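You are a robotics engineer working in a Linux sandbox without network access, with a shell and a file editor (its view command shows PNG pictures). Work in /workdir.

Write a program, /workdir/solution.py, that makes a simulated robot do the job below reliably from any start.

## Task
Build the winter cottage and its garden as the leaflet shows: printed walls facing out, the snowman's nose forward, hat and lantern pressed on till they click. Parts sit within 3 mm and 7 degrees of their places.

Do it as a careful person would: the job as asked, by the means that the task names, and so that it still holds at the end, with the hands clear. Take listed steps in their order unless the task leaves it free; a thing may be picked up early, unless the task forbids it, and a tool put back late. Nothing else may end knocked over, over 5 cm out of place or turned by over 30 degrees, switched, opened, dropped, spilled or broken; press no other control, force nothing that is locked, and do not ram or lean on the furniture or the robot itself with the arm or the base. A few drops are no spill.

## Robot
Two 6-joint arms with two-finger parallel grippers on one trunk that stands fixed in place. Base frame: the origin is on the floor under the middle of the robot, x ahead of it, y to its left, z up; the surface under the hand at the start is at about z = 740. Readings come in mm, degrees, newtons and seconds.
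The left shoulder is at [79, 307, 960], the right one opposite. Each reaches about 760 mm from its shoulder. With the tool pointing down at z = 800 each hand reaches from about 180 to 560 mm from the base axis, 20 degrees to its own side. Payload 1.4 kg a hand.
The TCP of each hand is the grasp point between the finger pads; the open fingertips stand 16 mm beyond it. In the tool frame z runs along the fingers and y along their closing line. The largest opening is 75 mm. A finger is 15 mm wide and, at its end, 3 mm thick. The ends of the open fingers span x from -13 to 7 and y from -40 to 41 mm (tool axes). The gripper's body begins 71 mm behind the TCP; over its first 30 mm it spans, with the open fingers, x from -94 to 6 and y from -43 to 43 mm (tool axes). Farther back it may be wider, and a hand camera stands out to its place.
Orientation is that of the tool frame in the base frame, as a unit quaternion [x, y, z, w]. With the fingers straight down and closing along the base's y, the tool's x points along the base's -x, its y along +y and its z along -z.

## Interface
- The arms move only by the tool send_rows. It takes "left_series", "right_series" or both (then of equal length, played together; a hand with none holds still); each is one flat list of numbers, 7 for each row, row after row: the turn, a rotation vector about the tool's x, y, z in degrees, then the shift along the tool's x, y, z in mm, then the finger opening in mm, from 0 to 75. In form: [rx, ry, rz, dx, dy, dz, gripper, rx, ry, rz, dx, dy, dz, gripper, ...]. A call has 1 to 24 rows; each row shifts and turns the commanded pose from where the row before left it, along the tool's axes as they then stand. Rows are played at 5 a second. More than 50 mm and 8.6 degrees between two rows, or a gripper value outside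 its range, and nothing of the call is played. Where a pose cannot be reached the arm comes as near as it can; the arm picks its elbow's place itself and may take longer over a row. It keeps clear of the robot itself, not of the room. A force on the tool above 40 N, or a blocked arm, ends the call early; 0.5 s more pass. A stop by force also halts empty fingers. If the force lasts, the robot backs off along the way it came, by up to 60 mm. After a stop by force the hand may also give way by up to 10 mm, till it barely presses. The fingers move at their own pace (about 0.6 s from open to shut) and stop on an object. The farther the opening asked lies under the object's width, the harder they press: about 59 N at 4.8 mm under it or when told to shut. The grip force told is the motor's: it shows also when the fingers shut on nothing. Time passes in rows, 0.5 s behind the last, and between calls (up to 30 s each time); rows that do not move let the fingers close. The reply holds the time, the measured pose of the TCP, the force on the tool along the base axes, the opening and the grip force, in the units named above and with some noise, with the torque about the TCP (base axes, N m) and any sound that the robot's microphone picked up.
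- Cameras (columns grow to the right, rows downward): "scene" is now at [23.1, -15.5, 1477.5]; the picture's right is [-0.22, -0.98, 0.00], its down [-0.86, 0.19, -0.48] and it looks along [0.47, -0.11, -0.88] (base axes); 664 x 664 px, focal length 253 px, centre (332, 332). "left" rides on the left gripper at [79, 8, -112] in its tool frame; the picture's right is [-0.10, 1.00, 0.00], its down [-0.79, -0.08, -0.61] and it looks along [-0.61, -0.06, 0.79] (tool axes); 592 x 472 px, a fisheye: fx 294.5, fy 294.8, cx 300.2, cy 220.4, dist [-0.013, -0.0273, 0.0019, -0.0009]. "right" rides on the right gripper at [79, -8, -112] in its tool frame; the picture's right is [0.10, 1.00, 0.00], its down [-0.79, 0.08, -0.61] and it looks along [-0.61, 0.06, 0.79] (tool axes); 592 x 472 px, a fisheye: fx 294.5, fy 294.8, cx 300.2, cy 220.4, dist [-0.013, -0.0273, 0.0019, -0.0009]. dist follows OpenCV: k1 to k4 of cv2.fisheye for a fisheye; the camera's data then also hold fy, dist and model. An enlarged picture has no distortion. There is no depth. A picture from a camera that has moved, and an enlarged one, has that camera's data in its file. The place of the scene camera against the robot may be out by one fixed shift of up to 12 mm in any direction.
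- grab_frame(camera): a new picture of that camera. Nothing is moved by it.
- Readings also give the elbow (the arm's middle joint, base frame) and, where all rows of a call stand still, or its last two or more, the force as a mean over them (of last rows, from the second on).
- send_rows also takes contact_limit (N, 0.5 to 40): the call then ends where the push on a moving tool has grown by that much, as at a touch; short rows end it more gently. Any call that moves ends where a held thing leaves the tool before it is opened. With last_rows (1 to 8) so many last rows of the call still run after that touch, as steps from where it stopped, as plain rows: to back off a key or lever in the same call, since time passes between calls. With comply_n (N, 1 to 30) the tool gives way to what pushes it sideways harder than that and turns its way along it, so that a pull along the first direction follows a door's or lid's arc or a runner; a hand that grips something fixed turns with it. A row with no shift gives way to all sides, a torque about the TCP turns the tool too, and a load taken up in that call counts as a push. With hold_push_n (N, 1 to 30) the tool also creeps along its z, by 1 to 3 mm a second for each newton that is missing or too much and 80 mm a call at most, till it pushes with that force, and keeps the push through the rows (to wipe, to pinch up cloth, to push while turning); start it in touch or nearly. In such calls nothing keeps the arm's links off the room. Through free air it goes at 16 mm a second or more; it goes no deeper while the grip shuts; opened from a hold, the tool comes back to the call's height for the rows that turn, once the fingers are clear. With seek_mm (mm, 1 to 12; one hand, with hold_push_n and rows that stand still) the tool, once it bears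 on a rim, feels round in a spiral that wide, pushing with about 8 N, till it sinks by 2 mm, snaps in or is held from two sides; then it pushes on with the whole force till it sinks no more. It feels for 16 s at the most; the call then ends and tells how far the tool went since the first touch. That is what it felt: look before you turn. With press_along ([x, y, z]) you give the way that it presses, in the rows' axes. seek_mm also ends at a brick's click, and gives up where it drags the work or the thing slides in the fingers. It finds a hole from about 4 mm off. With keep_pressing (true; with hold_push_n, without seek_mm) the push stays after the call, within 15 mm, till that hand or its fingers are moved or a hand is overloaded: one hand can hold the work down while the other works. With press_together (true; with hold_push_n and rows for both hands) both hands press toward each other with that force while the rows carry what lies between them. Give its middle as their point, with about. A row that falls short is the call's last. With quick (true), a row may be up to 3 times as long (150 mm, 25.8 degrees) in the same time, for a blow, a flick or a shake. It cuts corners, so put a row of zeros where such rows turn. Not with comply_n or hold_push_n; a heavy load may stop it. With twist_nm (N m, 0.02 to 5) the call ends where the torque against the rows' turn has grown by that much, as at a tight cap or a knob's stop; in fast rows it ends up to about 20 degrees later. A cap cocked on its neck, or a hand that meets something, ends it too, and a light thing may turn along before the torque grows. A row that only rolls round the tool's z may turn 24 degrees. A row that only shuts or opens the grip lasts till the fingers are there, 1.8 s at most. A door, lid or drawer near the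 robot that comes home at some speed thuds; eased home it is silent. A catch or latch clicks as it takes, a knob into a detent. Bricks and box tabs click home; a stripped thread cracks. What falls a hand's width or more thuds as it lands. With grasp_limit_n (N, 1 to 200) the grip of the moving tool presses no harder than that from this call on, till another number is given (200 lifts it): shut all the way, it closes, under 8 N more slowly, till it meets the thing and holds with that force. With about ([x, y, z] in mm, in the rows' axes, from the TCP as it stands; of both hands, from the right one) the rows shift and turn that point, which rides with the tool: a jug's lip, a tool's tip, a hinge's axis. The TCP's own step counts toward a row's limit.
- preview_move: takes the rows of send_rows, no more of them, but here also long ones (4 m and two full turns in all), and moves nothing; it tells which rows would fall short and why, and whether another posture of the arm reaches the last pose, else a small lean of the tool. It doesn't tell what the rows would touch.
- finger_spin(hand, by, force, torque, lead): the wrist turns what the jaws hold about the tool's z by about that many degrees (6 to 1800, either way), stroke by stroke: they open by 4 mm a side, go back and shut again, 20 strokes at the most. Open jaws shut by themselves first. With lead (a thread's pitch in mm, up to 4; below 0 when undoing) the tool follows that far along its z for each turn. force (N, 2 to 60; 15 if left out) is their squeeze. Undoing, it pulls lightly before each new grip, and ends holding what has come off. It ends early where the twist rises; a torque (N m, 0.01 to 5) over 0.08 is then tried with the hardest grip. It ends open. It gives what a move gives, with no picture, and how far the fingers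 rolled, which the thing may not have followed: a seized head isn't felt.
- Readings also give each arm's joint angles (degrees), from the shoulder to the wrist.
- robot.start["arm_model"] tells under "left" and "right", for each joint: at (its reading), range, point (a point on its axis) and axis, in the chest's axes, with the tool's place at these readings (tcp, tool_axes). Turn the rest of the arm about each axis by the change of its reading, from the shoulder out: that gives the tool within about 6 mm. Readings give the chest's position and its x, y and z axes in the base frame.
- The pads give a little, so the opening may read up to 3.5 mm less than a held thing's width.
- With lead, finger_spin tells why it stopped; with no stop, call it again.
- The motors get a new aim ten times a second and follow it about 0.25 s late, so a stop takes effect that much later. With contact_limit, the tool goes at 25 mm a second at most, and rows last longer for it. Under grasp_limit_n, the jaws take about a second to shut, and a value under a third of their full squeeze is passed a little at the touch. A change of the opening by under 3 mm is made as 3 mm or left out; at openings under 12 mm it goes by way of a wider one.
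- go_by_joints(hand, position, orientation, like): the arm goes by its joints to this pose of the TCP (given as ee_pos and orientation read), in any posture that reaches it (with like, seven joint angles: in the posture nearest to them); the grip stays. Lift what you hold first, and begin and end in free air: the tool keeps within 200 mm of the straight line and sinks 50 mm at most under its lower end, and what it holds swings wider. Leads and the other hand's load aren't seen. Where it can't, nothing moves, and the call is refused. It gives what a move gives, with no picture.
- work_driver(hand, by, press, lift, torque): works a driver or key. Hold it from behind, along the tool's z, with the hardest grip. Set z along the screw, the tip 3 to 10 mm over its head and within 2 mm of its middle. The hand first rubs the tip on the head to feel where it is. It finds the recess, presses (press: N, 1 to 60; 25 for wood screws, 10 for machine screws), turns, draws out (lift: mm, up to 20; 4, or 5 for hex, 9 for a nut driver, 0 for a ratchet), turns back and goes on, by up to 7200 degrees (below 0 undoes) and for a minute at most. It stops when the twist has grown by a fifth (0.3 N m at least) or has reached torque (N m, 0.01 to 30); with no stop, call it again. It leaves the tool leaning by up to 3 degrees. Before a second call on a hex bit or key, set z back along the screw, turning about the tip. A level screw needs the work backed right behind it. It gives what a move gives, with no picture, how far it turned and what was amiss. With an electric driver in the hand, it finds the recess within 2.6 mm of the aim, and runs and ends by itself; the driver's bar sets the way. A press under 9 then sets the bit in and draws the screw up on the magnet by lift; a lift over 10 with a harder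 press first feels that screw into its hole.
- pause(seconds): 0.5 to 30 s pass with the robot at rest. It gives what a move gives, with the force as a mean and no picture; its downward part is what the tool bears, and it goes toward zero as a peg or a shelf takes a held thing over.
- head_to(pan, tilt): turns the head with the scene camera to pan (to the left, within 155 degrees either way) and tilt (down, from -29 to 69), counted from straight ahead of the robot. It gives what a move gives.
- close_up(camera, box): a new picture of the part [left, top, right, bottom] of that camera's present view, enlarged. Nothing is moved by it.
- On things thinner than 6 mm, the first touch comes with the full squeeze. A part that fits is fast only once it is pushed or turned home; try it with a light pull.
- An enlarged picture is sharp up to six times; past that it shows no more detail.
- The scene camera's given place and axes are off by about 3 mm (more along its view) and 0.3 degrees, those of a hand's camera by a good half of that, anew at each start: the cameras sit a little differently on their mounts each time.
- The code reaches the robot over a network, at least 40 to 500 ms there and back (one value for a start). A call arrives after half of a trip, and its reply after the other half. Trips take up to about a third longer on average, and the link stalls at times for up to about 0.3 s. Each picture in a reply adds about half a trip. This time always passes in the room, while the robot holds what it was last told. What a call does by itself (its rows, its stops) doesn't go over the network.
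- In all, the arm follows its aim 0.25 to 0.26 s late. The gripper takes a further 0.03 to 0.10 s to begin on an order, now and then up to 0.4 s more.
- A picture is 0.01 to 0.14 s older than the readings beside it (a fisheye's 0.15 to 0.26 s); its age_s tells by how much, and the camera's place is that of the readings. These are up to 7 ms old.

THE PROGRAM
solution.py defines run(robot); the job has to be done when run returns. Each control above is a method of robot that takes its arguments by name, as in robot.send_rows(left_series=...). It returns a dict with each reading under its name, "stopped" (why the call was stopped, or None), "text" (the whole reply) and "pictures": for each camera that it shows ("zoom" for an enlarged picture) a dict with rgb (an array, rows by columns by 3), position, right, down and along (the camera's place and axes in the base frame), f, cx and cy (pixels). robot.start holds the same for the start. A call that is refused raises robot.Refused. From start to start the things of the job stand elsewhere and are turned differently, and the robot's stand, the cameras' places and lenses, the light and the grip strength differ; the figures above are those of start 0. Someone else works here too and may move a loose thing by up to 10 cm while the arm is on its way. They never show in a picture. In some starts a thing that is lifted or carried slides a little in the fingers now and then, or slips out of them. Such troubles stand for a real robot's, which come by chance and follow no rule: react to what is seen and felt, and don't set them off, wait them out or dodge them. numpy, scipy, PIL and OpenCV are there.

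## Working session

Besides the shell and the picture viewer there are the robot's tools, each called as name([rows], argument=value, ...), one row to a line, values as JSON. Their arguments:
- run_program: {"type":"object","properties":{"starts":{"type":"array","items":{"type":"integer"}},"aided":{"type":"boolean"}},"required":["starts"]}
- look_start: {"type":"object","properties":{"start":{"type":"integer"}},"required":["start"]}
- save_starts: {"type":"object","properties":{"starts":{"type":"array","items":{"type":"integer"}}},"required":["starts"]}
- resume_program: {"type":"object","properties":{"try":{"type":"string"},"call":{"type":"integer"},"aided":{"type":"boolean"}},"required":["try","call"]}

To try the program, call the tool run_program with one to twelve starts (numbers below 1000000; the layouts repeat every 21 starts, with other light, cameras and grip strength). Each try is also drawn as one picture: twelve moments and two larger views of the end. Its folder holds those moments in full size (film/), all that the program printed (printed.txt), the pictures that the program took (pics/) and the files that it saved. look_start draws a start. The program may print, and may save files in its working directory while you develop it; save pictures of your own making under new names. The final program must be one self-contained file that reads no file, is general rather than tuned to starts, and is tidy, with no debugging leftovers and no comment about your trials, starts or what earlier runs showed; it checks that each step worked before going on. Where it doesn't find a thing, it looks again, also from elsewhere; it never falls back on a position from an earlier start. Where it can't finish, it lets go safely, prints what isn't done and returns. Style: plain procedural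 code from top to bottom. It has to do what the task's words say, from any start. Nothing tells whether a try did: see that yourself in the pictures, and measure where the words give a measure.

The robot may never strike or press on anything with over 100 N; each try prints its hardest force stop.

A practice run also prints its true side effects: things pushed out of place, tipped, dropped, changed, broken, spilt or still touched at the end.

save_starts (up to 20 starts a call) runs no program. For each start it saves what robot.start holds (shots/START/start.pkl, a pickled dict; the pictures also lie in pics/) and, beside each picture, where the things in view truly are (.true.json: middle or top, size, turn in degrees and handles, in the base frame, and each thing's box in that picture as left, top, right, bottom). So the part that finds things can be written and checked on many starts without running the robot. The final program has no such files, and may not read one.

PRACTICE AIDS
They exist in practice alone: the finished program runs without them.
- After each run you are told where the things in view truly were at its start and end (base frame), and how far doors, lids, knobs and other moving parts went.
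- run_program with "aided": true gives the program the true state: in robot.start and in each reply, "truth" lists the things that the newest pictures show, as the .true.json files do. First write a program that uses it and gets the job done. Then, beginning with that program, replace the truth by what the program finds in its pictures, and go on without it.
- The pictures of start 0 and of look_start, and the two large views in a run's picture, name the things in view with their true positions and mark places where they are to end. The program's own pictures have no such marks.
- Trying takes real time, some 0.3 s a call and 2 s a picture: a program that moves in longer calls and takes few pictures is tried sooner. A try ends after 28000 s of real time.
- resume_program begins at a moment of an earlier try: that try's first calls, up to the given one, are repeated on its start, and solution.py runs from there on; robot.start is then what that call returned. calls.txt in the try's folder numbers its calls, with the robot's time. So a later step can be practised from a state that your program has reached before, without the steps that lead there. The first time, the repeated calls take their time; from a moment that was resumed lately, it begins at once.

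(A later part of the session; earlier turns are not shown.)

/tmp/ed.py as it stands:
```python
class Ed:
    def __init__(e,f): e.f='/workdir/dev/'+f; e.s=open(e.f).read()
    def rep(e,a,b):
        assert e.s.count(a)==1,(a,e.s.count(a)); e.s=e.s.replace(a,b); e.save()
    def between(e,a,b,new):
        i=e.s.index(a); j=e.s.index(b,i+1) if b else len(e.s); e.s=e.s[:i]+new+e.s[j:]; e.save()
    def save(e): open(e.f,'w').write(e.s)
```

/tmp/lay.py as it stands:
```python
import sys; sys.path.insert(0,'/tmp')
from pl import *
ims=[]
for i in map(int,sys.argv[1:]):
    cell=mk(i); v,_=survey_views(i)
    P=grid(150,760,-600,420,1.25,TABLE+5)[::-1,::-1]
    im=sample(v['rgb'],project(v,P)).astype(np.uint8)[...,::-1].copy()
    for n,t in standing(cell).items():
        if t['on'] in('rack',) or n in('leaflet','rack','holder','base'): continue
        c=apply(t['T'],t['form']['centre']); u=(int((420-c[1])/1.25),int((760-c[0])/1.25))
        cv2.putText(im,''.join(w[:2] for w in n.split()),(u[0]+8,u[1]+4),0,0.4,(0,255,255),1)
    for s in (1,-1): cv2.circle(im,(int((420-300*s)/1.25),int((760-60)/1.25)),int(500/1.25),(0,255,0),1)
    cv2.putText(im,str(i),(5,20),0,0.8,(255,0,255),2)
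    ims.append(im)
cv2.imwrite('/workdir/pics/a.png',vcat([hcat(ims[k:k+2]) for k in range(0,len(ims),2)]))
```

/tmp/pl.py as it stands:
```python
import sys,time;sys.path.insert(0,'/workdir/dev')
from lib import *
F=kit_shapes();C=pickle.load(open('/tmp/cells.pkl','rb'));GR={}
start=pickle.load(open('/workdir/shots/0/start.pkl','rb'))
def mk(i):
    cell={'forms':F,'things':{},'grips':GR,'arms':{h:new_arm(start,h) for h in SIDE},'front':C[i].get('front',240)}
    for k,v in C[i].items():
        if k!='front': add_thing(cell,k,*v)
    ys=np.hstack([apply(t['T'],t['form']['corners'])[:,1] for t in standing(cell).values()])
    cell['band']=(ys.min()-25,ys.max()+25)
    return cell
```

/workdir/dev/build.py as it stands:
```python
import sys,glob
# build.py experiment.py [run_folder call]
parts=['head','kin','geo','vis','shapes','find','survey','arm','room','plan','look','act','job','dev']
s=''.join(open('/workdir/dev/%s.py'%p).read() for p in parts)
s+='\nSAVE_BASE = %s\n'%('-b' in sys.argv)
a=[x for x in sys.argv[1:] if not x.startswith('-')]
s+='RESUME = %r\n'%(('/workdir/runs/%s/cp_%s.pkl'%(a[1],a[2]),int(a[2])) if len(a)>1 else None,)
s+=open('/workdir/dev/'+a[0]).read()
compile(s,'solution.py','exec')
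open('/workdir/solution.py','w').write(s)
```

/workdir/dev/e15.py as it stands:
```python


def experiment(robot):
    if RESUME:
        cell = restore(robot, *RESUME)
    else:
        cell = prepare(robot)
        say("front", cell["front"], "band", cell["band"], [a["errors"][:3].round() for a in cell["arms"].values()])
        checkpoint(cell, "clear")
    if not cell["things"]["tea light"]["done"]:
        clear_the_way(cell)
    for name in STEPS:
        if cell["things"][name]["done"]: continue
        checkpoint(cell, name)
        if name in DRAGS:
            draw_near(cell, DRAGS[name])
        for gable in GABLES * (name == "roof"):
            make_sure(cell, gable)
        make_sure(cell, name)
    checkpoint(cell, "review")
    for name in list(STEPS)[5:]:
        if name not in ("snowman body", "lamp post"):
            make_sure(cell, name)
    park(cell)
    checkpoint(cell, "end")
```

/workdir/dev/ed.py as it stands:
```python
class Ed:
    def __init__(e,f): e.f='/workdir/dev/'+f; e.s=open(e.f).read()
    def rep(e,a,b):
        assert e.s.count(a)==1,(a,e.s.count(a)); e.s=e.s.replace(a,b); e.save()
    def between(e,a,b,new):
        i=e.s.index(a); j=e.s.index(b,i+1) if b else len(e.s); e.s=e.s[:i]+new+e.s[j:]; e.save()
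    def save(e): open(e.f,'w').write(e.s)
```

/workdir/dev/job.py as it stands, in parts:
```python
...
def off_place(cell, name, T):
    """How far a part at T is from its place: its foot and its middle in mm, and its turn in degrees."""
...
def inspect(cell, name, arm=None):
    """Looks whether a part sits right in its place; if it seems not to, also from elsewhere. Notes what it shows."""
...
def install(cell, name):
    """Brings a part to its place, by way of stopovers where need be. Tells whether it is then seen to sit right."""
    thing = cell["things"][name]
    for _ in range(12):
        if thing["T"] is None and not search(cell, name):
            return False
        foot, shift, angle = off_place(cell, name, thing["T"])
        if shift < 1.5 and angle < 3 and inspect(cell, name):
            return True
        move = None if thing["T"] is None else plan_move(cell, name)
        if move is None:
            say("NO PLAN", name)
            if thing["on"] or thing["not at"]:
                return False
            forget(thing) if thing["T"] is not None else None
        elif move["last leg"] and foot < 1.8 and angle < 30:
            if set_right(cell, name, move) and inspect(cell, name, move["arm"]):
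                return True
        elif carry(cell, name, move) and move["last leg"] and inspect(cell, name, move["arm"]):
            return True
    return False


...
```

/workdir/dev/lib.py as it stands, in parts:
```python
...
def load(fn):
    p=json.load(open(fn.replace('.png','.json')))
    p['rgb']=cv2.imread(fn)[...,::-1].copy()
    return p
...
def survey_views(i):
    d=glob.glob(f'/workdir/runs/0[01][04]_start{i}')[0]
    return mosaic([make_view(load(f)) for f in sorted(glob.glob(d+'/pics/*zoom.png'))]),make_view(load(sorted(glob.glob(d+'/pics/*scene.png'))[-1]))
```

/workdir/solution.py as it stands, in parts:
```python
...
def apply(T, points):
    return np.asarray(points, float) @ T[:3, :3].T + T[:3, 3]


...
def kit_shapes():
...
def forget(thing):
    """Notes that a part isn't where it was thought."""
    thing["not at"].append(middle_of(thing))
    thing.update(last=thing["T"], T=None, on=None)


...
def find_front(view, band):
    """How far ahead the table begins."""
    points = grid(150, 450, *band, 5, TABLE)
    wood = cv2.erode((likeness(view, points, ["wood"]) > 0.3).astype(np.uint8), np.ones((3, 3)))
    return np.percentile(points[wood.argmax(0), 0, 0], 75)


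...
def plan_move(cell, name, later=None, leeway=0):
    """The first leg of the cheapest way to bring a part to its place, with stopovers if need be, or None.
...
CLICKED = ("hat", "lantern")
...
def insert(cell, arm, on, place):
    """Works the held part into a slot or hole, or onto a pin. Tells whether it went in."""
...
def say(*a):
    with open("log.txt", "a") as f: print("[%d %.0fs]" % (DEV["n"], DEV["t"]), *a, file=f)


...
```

```bash
cd /workdir/dev; cat > lint.py <<'EOF'
import ast,sys,builtins,symtable
src=open(sys.argv[1] if len(sys.argv)>1 else '/workdir/solution.py').read()
top=symtable.symtable(src,'s','exec'); G={s.get_name() for s in top.get_symbols() if s.is_assigned() or s.is_imported() or s.is_namespace()}
used=set()
def walk(t):
    for s in t.get_symbols():
        if s.is_referenced() and (s.is_global() or t is top):
            used.add(s.get_name())
            if s.get_name() not in G and not hasattr(builtins,s.get_name()): print('UNDEFINED',s.get_name(),'in',t.get_name())
        elif t is not top and s.is_local() and not s.is_referenced() and not s.get_name().startswith(('_','.')) and not any(s.get_name() in [x.get_name() for x in c.get_symbols()] for c in t.get_children()): print('unused local',s.get_name(),'in',t.get_name())
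    for c in t.get_children(): walk(c)
walk(top); print('unused globals',sorted(G-used))
tree=ast.parse(src); sig={f.name:f.args for f in tree.body if isinstance(f,ast.FunctionDef)}
for c in ast.walk(tree):
    if isinstance(c,ast.Call) and isinstance(c.func,ast.Name) and c.func.id in sig and not any(isinstance(a,ast.Starred) for a in c.args):
        a=sig[c.func.id]; n=len(c.args)+sum(k.arg in [x.arg for x in a.args] for k in c.keywords)
        if n<len(a.args)-len(a.defaults) or (n>len(a.args) and not a.vararg): print('ARGS',c.func.id,c.lineno)
EOF
python3 - <<'EOF'
from ed import Ed
e=Ed('job.py')
e.rep('''        foot, shift, angle = off_place(cell, name, thing["T"])
        if shift < 1.5 and angle < 3 and inspect(cell, name):
            return True
        move = None if thing["T"] is None else plan_move(cell, name)
        if move is None:
            say("NO PLAN", name)
            if thing["on"] or thing["not at"]:
                return False
            forget(thing) if thing["T"] is not None else None
        elif move["last leg"] and foot < 1.8 and angle < 30:
''','''        foot, shift, angle = off_place(cell, name, thing["T"]) + (np.inf if name in CLICKED else 0)
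        if shift < 1.2 and angle < 2.5:
            if inspect(cell, name):
                return True
            continue
        move = plan_move(cell, name)
        if move is None:
            say("NO PLAN", name)
            if thing["on"] or thing["not at"]:
                return False
            forget(thing)
        elif move["last leg"] and foot < 1.8 and angle < 30:
''')
EOF
python3 build.py e15.py; python3 lint.py
cat > /tmp/s4.py <<'EOF'
import sys,time;sys.path.insert(0,'/workdir/dev')
from lib import *
for i in range(20):
    v,w=survey_views(i); C=pickle.load(open('/tmp/cells.pkl','rb'))[i]
    ys=np.hstack([apply(T,kit_shapes()[k]['corners'])[:,1] for k,T,on in C.values() if T is not None]) if i<0 else np.array([T[1,3] for k,T,on in C.values() if T is not None])
    print(i,find_front(v,(ys.min()-60,ys.max()+60)),round(C['base'][1][0,3]),end='; ')
EOF
python3 /tmp/s4.py
```

```text
unused local y0 in box
unused local y1 in box
unused local z0 in box
unused local z1 in box
unused local y in upright
unused local material in flat_shape
unused local sign in finger_corners
unused local opening in finger_corners
unused local spot in find_board
unused local score in find_board
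unused local T in find_board
unused local but in standing
unused local margin in screens_of
unused local start in find_part
unused local score in find_base
unused local score in find_rack
unused local score in find_holder
unused local back in find_leaflet
unused local twist in between
unused local parts in room_maps
unused local spot in stopovers
unused local T in plan_handle
unused local back in board_marks
unused local view in marks
unused local T in marks
unused local distances in viewpoints
unused local offsets in viewpoints
unused local bearing in viewpoints
unused local arm in roomy_opening
unused local tool in roomy_opening
unused local maps in roomy_opening
unused local thing in look_at_both
unused local q in dip
unused local high in dip
unused local goal in slants
unused local tilt in first_touch
unused local back in first_touch
unused local roll in first_touch
unused local x in press_home
unused local y in press_home
unused local word in versus
unused local word in truth
unused globals ['copy', 'os', 'run', 'sys', 'trace_miss', 'truth', 'which_start']
0 280.0 529; 1 270.0 503; 2 200.0 436; 3 205.0 396; 4 210.0 370; 5 225.0 442; 6 280.0 530; 7 200.0 368; 8 195.0 453; 9 230.0 490; 10 200.0 370; 11 220.0 499; 12 230.0 475; 13 225.0 470; 14 270.0 520; 15 235.0 489; 16 235.0 438; 17 230.0 497; 18 200.0 454; 19 200.0 418; 
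```

```bash
cd /workdir/dev; sed -i "/unused local/d" lint.py; cp -r /workdir/dev /workdir/dev_old3
```

```text
(no output)
```

run_program(starts=[31,35,27,25,28,40], aided=true)

```text
start 31: the program ran to its end; ended at 2003 s after 1012 calls; force stops 0; side effects: none; picture: runs/028_start31/film.png
truly, at the start (base frame, mm): snowy garden base middle [370.0, -60.0, 749.0], turned -90.0 degrees; door gable middle [432.0, 262.0, 800.0], turned -92.0 degrees; window gable middle [472.0, 261.0, 800.0], turned -92.0 degrees; side wall middle [352.0, 266.0, 780.0], turned -92.0 degrees; side wall middle [392.0, 264.0, 780.0], turned -92.0 degrees; picket fence middle [348.0, 162.0, 767.0], turned -92.0 degrees; picket fence middle [388.0, 160.0, 767.0], turned -92.0 degrees; picket fence middle [428.0, 159.0, 767.0], turned -92.0 degrees; picket fence middle [468.0, 157.0, 767.0], turned -92.0 degrees; cottage roof middle [223.0, 216.0, 778.0], turned 3.0 degrees; battery tea light middle [218.0, 92.0, 758.0], turned -95.0 degrees; green paper tree middle [498.0, -92.0, 788.0], turned -55.0 degrees; teal paper tree middle [577.0, -372.0, 779.0], turned -124.0 degrees; gold paper tree middle [201.0, -234.0, 770.0], turned 105.0 degrees; snowman body middle [372.0, -461.0, 772.0], turned 102.0 degrees; snowman head middle [289.0, 115.0, 749.0], turned 142.0 degrees
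truly, at the end (base frame, mm): snowy garden base middle [370.0, -60.0, 749.0], turned -90.0 degrees; door gable middle [370.0, -60.0, 802.0], turned -90.0 degrees; window gable middle [440.0, -60.0, 802.0], turned 90.0 degrees; side wall middle [405.0, -21.0, 782.0], turned 180.0 degrees; picket fence middle [336.0, -177.0, 769.0], turned -180.0 degrees; picket fence middle [336.0, 57.0, 769.0], turned 0.0 degrees; picket fence middle [294.0, -128.0, 769.0], turned -90.0 degrees; picket fence middle [294.0, 8.0, 769.0], turned -90.0 degrees; cottage roof middle [404.0, -60.0, 844.0], turned 90.0 degrees; green paper tree middle [426.0, 35.0, 796.0], turned 155.0 degrees; teal paper tree middle [426.0, -154.0, 787.0], turned -113.0 degrees; gold paper tree middle [201.0, -234.0, 770.0], turned 105.0 degrees; snowman body middle [337.0, -130.0, 780.0], turned -179.0 degrees; snowman head middle [340.0, -130.0, 797.0], turned 82.0 degrees; lamp post middle [332.0, -22.0, 783.0], turned -36.0 degrees; gate post middle [294.0, -37.0, 775.0], turned 0.0 degrees

start 35: the program ran to its end; ended at 13482 s after 5808 calls; force stops 81, the hardest at 58 N; side effects: cot head on the floor; picture: runs/028_start35/film.png
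truly, at the start (base frame, mm): snowy garden base middle [520.0, -110.0, 749.0], turned -90.0 degrees; door gable middle [592.0, 200.0, 800.0], turned -91.0 degrees; window gable middle [632.0, 200.0, 800.0], turned -91.0 degrees; side wall middle [512.0, 201.0, 780.0], turned -91.0 degrees; side wall middle [552.0, 201.0, 780.0], turned -91.0 degrees; picket fence middle [511.0, 97.0, 767.0], turned -91.0 degrees; picket fence middle [551.0, 97.0, 767.0], turned -91.0 degrees; picket fence middle [591.0, 96.0, 767.0], turned -91.0 degrees; picket fence middle [631.0, 96.0, 767.0], turned -91.0 degrees; cottage roof middle [405.0, 135.0, 778.0], turned -106.0 degrees; battery tea light middle [352.0, -49.0, 758.0], turned -152.0 degrees; green paper tree middle [638.0, -484.0, 788.0], turned -162.0 degrees; teal paper tree middle [340.0, -201.0, 779.0], turned 171.0 degrees; gold paper tree middle [691.0, -415.0, 770.0], turned -135.0 degrees; snowman body middle [455.0, -428.0, 772.0], turned 177.0 degrees; snowman head middle [360.0, -138.0, 749.0], turned 61.0 degrees
truly, at the end (base frame, mm): snowy garden base middle [532.0, -113.0, 749.0], turned -94.0 degrees; door gable middle [532.0, -114.0, 802.0], turned -95.0 degrees; window gable middle [601.0, -119.0, 802.0], turned 86.0 degrees; side wall middle [564.0, -154.0, 782.0], turned -4.0 degrees; side wall middle [570.0, -77.0, 782.0], turned 176.0 degrees; picket fence middle [490.0, -227.0, 769.0], turned 176.0 degrees; picket fence middle [507.0, 6.0, 769.0], turned -5.0 degrees; picket fence middle [451.0, -175.0, 769.0], turned -94.0 degrees; picket fence middle [391.0, -43.0, 741.0], turned 154.0 degrees; cottage roof middle [564.0, -116.0, 845.0], turned -94.0 degrees; green paper tree middle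 [595.0, -25.0, 796.0], turned -156.0 degrees; teal paper tree middle [580.0, -211.0, 787.0], turned 148.0 degrees; gold paper tree middle [522.0, -34.0, 778.0], turned -148.0 degrees; snowman body middle [493.0, -180.0, 780.0], turned 161.0 degrees; lamp post middle [518.0, -54.0, 763.0], turned -48.0 degrees; gate post middle [459.0, -84.0, 775.0], turned -4.0 degrees

start 27: the program ran to its end; ended at 2346 s after 1234 calls; force stops 0; side effects: none; picture: runs/028_start27/film.png
truly, at the start (base frame, mm): snowy garden base middle [530.0, 119.0, 749.0], turned 3.0 degrees; door gable middle [579.0, 398.0, 800.0], turned -95.0 degrees; window gable middle [619.0, 395.0, 800.0], turned -95.0 degrees; side wall middle [499.0, 405.0, 780.0], turned -95.0 degrees; side wall middle [539.0, 402.0, 780.0], turned -95.0 degrees; picket fence middle [490.0, 302.0, 767.0], turned -95.0 degrees; picket fence middle [530.0, 298.0, 767.0], turned -95.0 degrees; picket fence middle [570.0, 295.0, 767.0], turned -95.0 degrees; picket fence middle [610.0, 291.0, 767.0], turned -95.0 degrees; cottage roof middle [360.0, 315.0, 778.0], turned -97.0 degrees; battery tea light middle [321.0, -50.0, 758.0], turned -132.0 degrees; green paper tree middle [627.0, -24.0, 788.0], turned 143.0 degrees; teal paper tree middle [565.0, -35.0, 779.0], turned -124.0 degrees; gold paper tree middle [393.0, -215.0, 770.0], turned 81.0 degrees; snowman body middle [337.0, 137.0, 772.0], turned 143.0 degrees; snowman head middle [408.0, -154.0, 749.0], turned -124.0 degrees
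truly, at the end (base frame, mm): snowy garden base middle [494.0, 122.0, 749.0], turned -12.0 degrees; door gable middle [494.0, 122.0, 802.0], turned -12.0 degrees; side wall middle [463.0, 164.0, 782.0], turned -102.0 degrees; picket fence middle [601.0, 63.0, 769.0], turned 78.0 degrees; picket fence middle [372.0, 113.0, 769.0], turned 78.0 degrees; picket fence middle [544.0, 33.0, 769.0], turned -12.0 degrees; picket fence middle [411.0, 62.0, 769.0], turned 168.0 degrees; cottage roof middle [501.0, 155.0, 844.0], turned 168.0 degrees; green paper tree middle [413.0, 196.0, 796.0], turned -179.0 degrees; teal paper tree middle [598.0, 157.0, 787.0], turned -109.0 degrees; gold paper tree middle [414.0, 122.0, 778.0], turned 78.0 degrees; snowman body middle [555.0, 74.0, 780.0], turned 141.0 degrees; snowman head middle [554.0, 77.0, 797.0], turned -160.0 degrees; lamp post middle [448.0, 92.0, 783.0], turned -51.0 degrees; gate post middle [455.0, 52.0, 775.0], turned -12.0 degrees; gate post middle [500.0, 43.0, 775.0], turned -12.0 degrees

start 25: the program ran to its end; ended at 1563 s after 781 calls; force stops 0; side effects: none; picture: runs/028_start25/film.png
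truly, at the start (base frame, mm): snowy garden base middle [370.0, -60.0, 749.0], turned -90.0 degrees; door gable middle [455.0, 272.0, 800.0], turned -92.0 degrees; window gable middle [495.0, 271.0, 800.0], turned -92.0 degrees; side wall middle [376.0, 275.0, 780.0], turned -92.0 degrees; side wall middle [416.0, 273.0, 780.0], turned -92.0 degrees; picket fence middle [372.0, 171.0, 767.0], turned -92.0 degrees; picket fence middle [412.0, 169.0, 767.0], turned -92.0 degrees; picket fence middle [452.0, 168.0, 767.0], turned -92.0 degrees; picket fence middle [492.0, 167.0, 767.0], turned -92.0 degrees; cottage roof middle [232.0, 149.0, 778.0], turned -81.0 degrees; battery tea light middle [266.0, 292.0, 758.0], turned -69.0 degrees; green paper tree middle [236.0, -373.0, 788.0], turned -154.0 degrees; teal paper tree middle [501.0, -462.0, 779.0], turned 179.0 degrees; gold paper tree middle [532.0, -319.0, 770.0], turned -9.0 degrees; snowman body middle [508.0, -36.0, 772.0], turned -48.0 degrees; snowman head middle [228.0, -173.0, 749.0], turned 86.0 degrees
truly, at the end (base frame, mm): snowy garden base middle [370.0, -60.0, 749.0], turned -90.0 degrees; door gable middle [371.0, -60.0, 802.0], turned -90.0 degrees; side wall middle [405.0, -21.0, 782.0], turned 180.0 degrees; picket fence middle [336.0, -177.0, 769.0], turned -180.0 degrees; picket fence middle [336.0, 57.0, 769.0], turned 0.0 degrees; picket fence middle [294.0, -128.0, 769.0], turned -90.0 degrees; picket fence middle [294.0, 8.0, 769.0], turned -90.0 degrees; cottage roof middle [404.0, -60.0, 844.0], turned -90.0 degrees; green paper tree middle [426.0, 34.0, 796.0], turned 175.0 degrees; teal paper tree middle [426.0, -155.0, 787.0], turned -162.0 degrees; gold paper tree middle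 [354.0, 17.0, 778.0], turned 79.0 degrees; snowman body middle [336.0, -130.0, 780.0], turned -97.0 degrees; snowman head middle [333.0, -132.0, 797.0], turned -49.0 degrees; lamp post middle [332.0, -22.0, 783.0], turned -153.0 degrees; gate post middle [294.0, -37.0, 775.0], turned 0.0 degrees; gate post middle [294.0, -83.0, 775.0], turned 0.0 degrees

start 28: the program ran to its end; ended at 1735 s after 818 calls; force stops 0; side effects: none; picture: runs/028_start28/film.png
truly, at the start (base frame, mm): snowy garden base middle [368.0, -23.0, 749.0], turned -93.0 degrees; door gable middle [442.0, 301.0, 800.0], turned -98.0 degrees; window gable middle [482.0, 296.0, 800.0], turned -98.0 degrees; side wall middle [363.0, 312.0, 780.0], turned -98.0 degrees; side wall middle [402.0, 307.0, 780.0], turned -98.0 degrees; picket fence middle [349.0, 209.0, 767.0], turned -98.0 degrees; picket fence middle [388.0, 204.0, 767.0], turned -98.0 degrees; picket fence middle [428.0, 198.0, 767.0], turned -98.0 degrees; picket fence middle [467.0, 193.0, 767.0], turned -98.0 degrees; cottage roof middle [219.0, 223.0, 778.0], turned -64.0 degrees; battery tea light middle [190.0, 113.0, 758.0], turned -1.0 degrees; green paper tree middle [198.0, -282.0, 788.0], turned 138.0 degrees; teal paper tree middle [502.0, -103.0, 779.0], turned 121.0 degrees; gold paper tree middle [275.0, -295.0, 770.0], turned -4.0 degrees; snowman body middle [507.0, -432.0, 772.0], turned -106.0 degrees; snowman head middle [220.0, -223.0, 749.0], turned 74.0 degrees
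truly, at the end (base frame, mm): snowy garden base middle [367.0, -23.0, 749.0], turned -93.0 degrees; door gable middle [368.0, -23.0, 802.0], turned -93.0 degrees; window gable middle [437.0, -26.0, 802.0], turned 87.0 degrees; side wall middle [400.0, -63.0, 782.0], turned -3.0 degrees; side wall middle [405.0, 14.0, 782.0], turned 177.0 degrees; picket fence middle [327.0, -138.0, 769.0], turned -3.0 degrees; picket fence middle [340.0, 96.0, 769.0], turned -3.0 degrees; picket fence middle [288.0, -86.0, 769.0], turned -93.0 degrees; picket fence middle [295.0, 50.0, 769.0], turned -93.0 degrees; cottage roof middle [219.0, 223.0, 778.0], turned -64.0 degrees; battery tea light middle [190.0, 113.0, 758.0], turned -1.0 degrees; green paper tree middle [198.0, -282.0, 788.0], turned 138.0 degrees; teal paper tree middle [418.0, -119.0, 787.0], turned 118.0 degrees; gold paper tree middle [356.0, 55.0, 778.0], turned 43.0 degrees; snowman body middle [329.0, -91.0, 780.0], turned -28.0 degrees; snowman head middle [332.0, -92.0, 797.0], turned 77.0 degrees

start 40: the program ran to its end; ended at 2406 s after 1124 calls; force stops 0; side effects: none; picture: runs/028_start40/film.png
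truly, at the start (base frame, mm): snowy garden base middle [418.0, -12.0, 749.0], turned -89.0 degrees; door gable middle [485.0, 322.0, 800.0], turned -92.0 degrees; window gable middle [525.0, 320.0, 800.0], turned -92.0 degrees; side wall middle [405.0, 325.0, 780.0], turned -92.0 degrees; side wall middle [445.0, 323.0, 780.0], turned -92.0 degrees; picket fence middle [401.0, 221.0, 767.0], turned -92.0 degrees; picket fence middle [441.0, 219.0, 767.0], turned -92.0 degrees; picket fence middle [481.0, 218.0, 767.0], turned -92.0 degrees; picket fence middle [521.0, 216.0, 767.0], turned -92.0 degrees; cottage roof middle [288.0, 293.0, 778.0], turned 122.0 degrees; battery tea light middle [269.0, 99.0, 758.0], turned 117.0 degrees; green paper tree middle [237.0, -231.0, 788.0], turned 170.0 degrees; teal paper tree middle [612.0, -196.0, 779.0], turned 80.0 degrees; gold paper tree middle [217.0, -119.0, 770.0], turned 28.0 degrees; snowman body middle [630.0, -318.0, 772.0], turned 118.0 degrees; snowman head middle [217.0, 46.0, 749.0], turned 2.0 degrees
truly, at the end (base frame, mm): snowy garden base middle [418.0, -12.0, 749.0], turned -89.0 degrees; door gable middle [418.0, -13.0, 802.0], turned -89.0 degrees; window gable middle [488.0, -10.0, 802.0], turned 91.0 degrees; side wall middle [452.0, 27.0, 782.0], turned -179.0 degrees; picket fence middle [386.0, -130.0, 769.0], turned 1.0 degrees; picket fence middle [381.0, 104.0, 769.0], turned 1.0 degrees; picket fence middle [343.0, -82.0, 769.0], turned -88.0 degrees; picket fence middle [340.0, 54.0, 769.0], turned -89.0 degrees; cottage roof middle [454.0, -11.0, 845.0], turned 92.0 degrees; green paper tree middle [471.0, 83.0, 796.0], turned -137.0 degrees; teal paper tree middle [476.0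, -105.0, 787.0], turned 91.0 degrees; gold paper tree middle [217.0, -119.0, 770.0], turned 28.0 degrees; snowman body middle [386.0, -83.0, 780.0], turned 121.0 degrees; snowman head middle [386.0, -86.0, 797.0], turned 1.0 degrees; lamp post middle [380.0, 25.0, 783.0], turned -126.0 degrees; gate post middle [341.0, 9.0, 775.0], turned -88.0 degrees
```

```bash
cd /workdir; ls dev; wc -l dev/*.py
```

```text
act.py
arm.py
base_exp.py
build.py
cells.pkl
dev.py
e1.py
e10.py
e11.py
e12.py
e13.py
e14.py
e15.py
e16.py
e17.py
e2.py
e3.py
e4.py
e5.py
e6.py
e7.py
e8.py
e9.py
ed.py
find.py
geo.py
head.py
job.py
kin.py
lib.py
lint.py
log.sh
look.py
map.py
ortho.py
pl.py
pl2.py
plan.py
room.py
shapes.py
sheet.py
starts.pkl
sum.sh
survey.py
vis.py
   353 dev/act.py
   299 dev/arm.py
    50 dev/base_exp.py
    10 dev/build.py
   134 dev/dev.py
    38 dev/e1.py
   138 dev/e10.py
    23 dev/e11.py
    18 dev/e12.py
    20 dev/e13.py
    22 dev/e14.py
    25 dev/e15.py
    15 dev/e16.py
     7 dev/e17.py
    15 dev/e2.py
    26 dev/e3.py
    48 dev/e4.py
    51 dev/e5.py
    42 dev/e6.py
    36 dev/e7.py
    22 dev/e8.py
    48 dev/e9.py
     7 dev/ed.py
   118 dev/find.py
   175 dev/geo.py
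     8 dev/head.py
   158 dev/job.py
   112 dev/kin.py
    52 dev/lib.py
    16 dev/lint.py
   356 dev/look.py
    13 dev/map.py
    20 dev/ortho.py
    29 dev/pl.py
    27 dev/pl2.py
   209 dev/plan.py
   111 dev/room.py
   203 dev/shapes.py
    14 dev/sheet.py
   175 dev/survey.py
   194 dev/vis.py
  3437 total
```

```bash
cd /workdir; cat dev/sum.sh dev/log.sh; dev/sum.sh 028 2>&1 | cut -c1-220 | head -150
```

```text
#!/bin/bash
# sum.sh run : one line per part
python3 - "$@" <<'PY'
import sys,re,glob
for d in sorted(glob.glob('/workdir/runs/%s*'%sys.argv[1])):
    print('==',d.split('/')[-1]); cur=''
    for l in open(d+'/log.txt'):
        m=re.match(r'\[(\d+) (\d+)s\] (.*)',l)
        if not m: continue
        n,t,x=m.groups()
        if x.startswith('CHECKPOINT'):
            if cur: print(cur)
            cur='%s %s:'%(n,x[11:].split(' cpu')[0])
        elif x.startswith('plan '):
            w=re.search(r'(left|right) (\w+) ([\d.e+]+)',x); cur+=' %s%s%.0f'%(w[1][0].upper(),'' if w[2]=='goal' else '>'+w[2],float(w[3]))
        elif x.startswith('IN '): w=x.split(); cur+=' in%s(%s)'%(w[-3],w[-1])
        elif x.startswith('RESULT'): cur+=' FAIL'*x.endswith('False')
        elif x.startswith('TEXT'): cur+=' "'+x[12:]+'"'
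        elif x.startswith('DRAG'): cur+=' drag-'+x.split()[1]
        elif x.split()[0] in('GAVE','LOST','MISSED','STOPPED','CRASH','NO','search','ASTRAY','BAD','ODD'): cur+=' %s@%s'%(x.split()[0],n)
    print(cur)
PY
#!/bin/bash
# log.sh run from to [pattern]
grep -v "\[{\|\] \[\]" /workdir/runs/$1/log.txt | awk -v a=$2 -v b=$3 '{n=substr($1,2)+0; if(n>=a&&n<=b)print}' | cut -c1-170 | sed 's/  */ /g; s/steer to/st/; s/surprise/su/; s/share/sh/; s/\[ /[/g; s/ \]/]/g; s/^\[\([0-9]*\) [0-9]*s\]/\1/; s/ sd \[.*//' | grep -E "${4:-.}"
== 028_start25
47 clear:
48 tea light: L1 in1(0.5)
86 door gable: L1 in0(0.8)
109 window gable: L4 in0(0.5)
134 side wall 1: L5 in0(0.7)
162 side wall 2: L5 in0(0.0)
193 roof: BAD@202 L2 L2 in0(-1.0) ASTRAY@242
247 green tree: R1 in0(2.0) ASTRAY@277
282 teal tree: R1 in0(0.1)
305 gold tree: R1 in0(0.0)
332 snowman body: R3 in0(-1.1)
358 lamp post: R5 in0(-1.8)
381 lantern: L13 ASTRAY@395 ASTRAY@397 "snap" in0(-1.1)
417 snowman head: R>None20 R3 R3 R3 MISSED@449 L7 R4 L8 R4 L7 in1(-1.7)
510 hat: R2 "snap" in1(0.2)
553 gate post 1: R4 in0(-0.5)
576 gate post 2: R1 in0(-0.4)
601 fence 1: R2 ASTRAY@608 ASTRAY@610 ASTRAY@613 in2(0.7)
645 fence 2: L1 in0(0.3)
673 fence 3: L1 ASTRAY@686 in0(1.5)
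701 fence 4: L1 in0(0.5)
724 review:
781 end:
== 028_start27
 search@67
72 clear:
73 tea light: L1 in0(-1.3)
100 door gable: L>None29 L>None29 L>None29 drag-rack L>base16 in0(0.7) L1 in0(0.6)
178 window gable: drag-base L4 ASTRAY@190 in0(0.2)
213 side wall 1: L9 in0(0.6)
251 side wall 2: L5 in0(0.3)
278 roof: BAD@289 L2 in0(-0.7)
324 green tree: R4 ASTRAY@334 ASTRAY@336 in0(-1.2)
353 teal tree: L5 ASTRAY@364 ASTRAY@366 GAVE@434 L6 GAVE@510 L8 in4(-0.1)
571 gold tree: R2 in0(-1.4)
595 snowman body: L4 in0(-1.0)
624 lamp post: R5 ASTRAY@633 MISSED@638 R10 ASTRAY@640 R9 ASTRAY@648 ASTRAY@650 ASTRAY@652 ASTRAY@658 in2(-0.9)
692 lantern: R8 "snap" in2(-0.8)
736 snowman head: R>None17 R7 L13 L14 L16 L>None18 NO@773 search@782 ASTRAY@793 search@800 search@819 L12 MISSED@847 R>None17 R7 L18 L>None18 FAIL
881 hat: FAIL
882 gate post 1: R3 in0(-0.8)
910 gate post 2: R2 in1(0.6)
943 fence 1: L>base21 in2(0.9) R11 ASTRAY@984 in0(-0.7)
1010 fence 2: L1 in0(0.2)
1035 fence 3: L6 in2(1.0) ASTRAY@1073
1078 fence 4: L4 in0(0.9)
1103 review: R7 L12 in1(-1.4) L7 "snap" in2(-0.3)
1234 end:
== 028_start28
 search@61
70 clear:
71 tea light: L1 search@86 search@89 L1 search@107 search@110 search@112 NO@116 FAIL
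117 door gable: L2 in3(1.0)
178 window gable: L2 ASTRAY@192 in0(0.4)
206 side wall 1: L6 ASTRAY@217 in0(1.4)
244 side wall 2: L4 in0(-0.2)
273 roof: BAD@279 FAIL
298 green tree: R3 R3 R3 R3 R3 R3 R3 R3 R3 R3 R3 R3 FAIL
336 teal tree: R1 ASTRAY@343 in0(-0.4)
365 gold tree: R0 in1(0.6)
399 snowman body: R1 in0(-0.9)
423 lamp post: L2 L2 L2 ASTRAY@438 in0(-1.3)
455 lantern: R14 ASTRAY@485 "snap" in1(-0.3)
500 snowman head: R9 in0(-1.0)
525 hat: R2 NO@529 search@538 R2 ASTRAY@543 "snap" in0(0.1)
567 gate post 1: R4 in0(-0.7)
595 gate post 2: R1 in0(-0.5)
620 fence 1: L2 in0(0.9)
645 fence 2: L0 in1(0.4)
677 fence 3: L1 in0(0.1)
701 fence 4: L3 in0(-0.2)
728 review: FAIL R3 R3 R3 R3 R3 R3 R3 R3 R3 R3 R3 R3 FAIL
818 end:
== 028_start31
61 clear:
62 tea light: R1 in0(-2.2)
90 door gable: L1 ASTRAY@92 in0(0.2)
118 window gable: L3 ASTRAY@133 in0(1.9)
155 side wall 1: L4 in0(0.6)
184 side wall 2: L5 in0(-0.4)
211 roof: BAD@224 L2 search@251 L2 search@267 L2 ASTRAY@276 ASTRAY@278 search@286 L9 search@305 search@311 search@313 search@315 search@322 search@325 L2 ASTRAY@339 in0(-0.7) ASTRAY@354
359 green tree: R1 MISSED@368 R4 in1(0.6)
407 teal tree: R2 in0(-1.0)
436 gold tree: R1 search@448 R1 search@467 R1 search@486 search@488 search@490 search@492 search@494 search@497 search@500 search@505 search@508 search@512 search@515 search@517 search@520 search@522 search@525 search@52
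533 snowman body: R2 in0(-0.6)
558 lamp post: R1 in0(-0.9)
581 lantern: R>None32 R8 "snap" in0(-8.0) ASTRAY@624
628 snowman head: L5 L5 L5 in0(0.2)
667 hat: NO@667 search@676 search@693 NO@697 FAIL
698 gate post 1: R3 in0(-0.7)
724 gate post 2: R1 in0(-0.6)
748 fence 1: R2 in2(0.5)
784 fence 2: L1 in0(-0.0)
810 fence 3: L1 in0(-1.3)
835 fence 4: L1 in1(1.1)
868 review: search@889 search@891 search@893 search@895 search@897 search@899 search@901 search@903 search@906 search@908 search@910 search@914 R1 search@932 search@934 search@936 search@938 search@940 search@943 search@
1012 end:
== 028_start35
49 clear: R>None31 R>None45 ASTRAY@61 ASTRAY@63 ASTRAY@66
76 tea light: R1 in0(-0.5)
100 door gable: L>None12 drag-rack L8 ASTRAY@139 ASTRAY@144 ASTRAY@151 in0(0.5)
162 window gable: L>base20 in0(-0.2) R7 ASTRAY@200 in0(1.0) ASTRAY@208 ASTRAY@210 BAD@220 BAD@236 ASTRAY@237 ASTRAY@242 ASTRAY@244 ASTRAY@246 ASTRAY@248 ASTRAY@250 ASTRAY@252 MISSED@253 ASTRAY@254 BAD@273 ASTRAY@278 ASTR
292 side wall 1: L>base15 in0(1.0) R4 ASTRAY@333 in0(0.1)
358 side wall 2: L>base16 ASTRAY@360 in0(1.3) R4 ASTRAY@393 in0(0.4)
418 roof: BAD@424 R2 ASTRAY@446 ASTRAY@448 ASTRAY@451 in0(-1.8) BAD@472 R2 in0(-2.6)
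494 green tree: R3 ASTRAY@503 ASTRAY@505 ASTRAY@508 in0(-1.0)
524 teal tree: R1 ASTRAY@534 in0(-2.4) ASTRAY@547
552 gold tree: R4 ASTRAY@560 ASTRAY@562 in0(-1.1)
578 snowman body: R2 in0(-1.1)
605 lamp post: R2 R2 R2 in0(-2.1)
637 lantern: R8 "thud, thud" ASTRAY@694 STOPPED@705 ASTRAY@723 STOPPED@734 STOPPED@750 STOPPED@761 STOPPED@782 STOPPED@793 ASTRAY@812 STOPPED@823 STOPPED@838 GAVE@859 STOPPED@861 R10 L11 ASTRAY@887 STOPPED@905 GAVE@1077 
2949 snowman head: R6 NO@2953 search@2963 search@2983 search@2995 ASTRAY@3002 search@3008 search@3025 search@3040 ASTRAY@3047 ASTRAY@3049 search@3051 ASTRAY@3052 search@3055 ASTRAY@3057 search@3062 ASTRAY@3068 search@307
3130 hat: FAIL
3131 gate post 1: R1 in0(-0.7)
3159 gate post 2: R1 in0(-0.8)
3183 fence 1: R4 ASTRAY@3184 in0(-0.5)
3209 fence 2: L2 in1(0.5)
3244 fence 3: L7 ASTRAY@3246 in0(0.5) ASTRAY@3270
3275 fence 4: L5 ASTRAY@3277 ASTRAY@3279 in0(-0.6)
3304 review: BAD@3314 R2 in0(-1.7) L17 STOPPED@3458 STOPPED@3475 GAVE@3581 R17 ASTRAY@3594 ASTRAY@3741 GAVE@3795 R23 R23 GAVE@4007 L23 GAVE@4234 L20 GAVE@4444 L20 STOPPED@4594 STOPPED@4636 STOPPED@4648 GAVE@4667 L21 STOP
5808 end:
== 028_start40
 search@52 search@59 search@61 search@63 search@66 search@83 search@86
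90 clear:
91 tea light: R1 in0(-1.8)
115 door gable: L3 in0(0.9)
140 window gable: L5 GAVE@153 in0(0.3) L9 ASTRAY@177 ASTRAY@179 in0(1.9) BAD@201
216 side wall 1: L6 ASTRAY@262 ASTRAY@284 in4(2.5) ASTRAY@299
304 side wall 2: L4 in0(0.8)
333 roof: BAD@339 L2 in0(-0.3)
382 green tree: L2 ASTRAY@390 in1(0.9)
413 teal tree: R2 in0(-0.7)
439 gold tree: R1 search@451 R1 search@467 search@482 search@484 R1 search@499 search@502 search@504 search@513 search@515 search@518 search@522 search@527 search@546 search@549 search@553 search@562 search@569 search@57
584 snowman body: R2 MISSED@591 R4 ASTRAY@597 MISSED@600 ASTRAY@601 ASTRAY@603 R6 ASTRAY@605 ASTRAY@612 in1(-0.5)
638 lamp post: R4 MISSED@645 R5 ASTRAY@648 ASTRAY@650 ASTRAY@654 ASTRAY@656 in0(-1.2)
682 lantern: R9 ASTRAY@687 ASTRAY@689 ASTRAY@691 ASTRAY@693 ASTRAY@695 ASTRAY@697 MISSED@698 L9 "snap" in2(-2.1)
749 snowman head: L10 L10 L10 L10 in0(-1.6) BAD@796
809 hat: R2 "snap" in0(-0.4)
836 gate post 1: R4 in0(-1.0)
862 gate post 2: R1 in0(-0.3)
893 fence 1: L4 in0(0.9)
918 fence 2: L1 in1(0.6)
953 fence 3: L2 in0(-0.1)
975 fence 4: L3 in0(0.7)
997 review: search@1018 search@1021 search@1024 search@1026 search@1028 search@1039 search@1044 search@1046 search@1049 search@1053 search@1055 search@1064 search@1071 search@1074 search@1077 search@1081 search@1083 FAIL
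1124 end:
```

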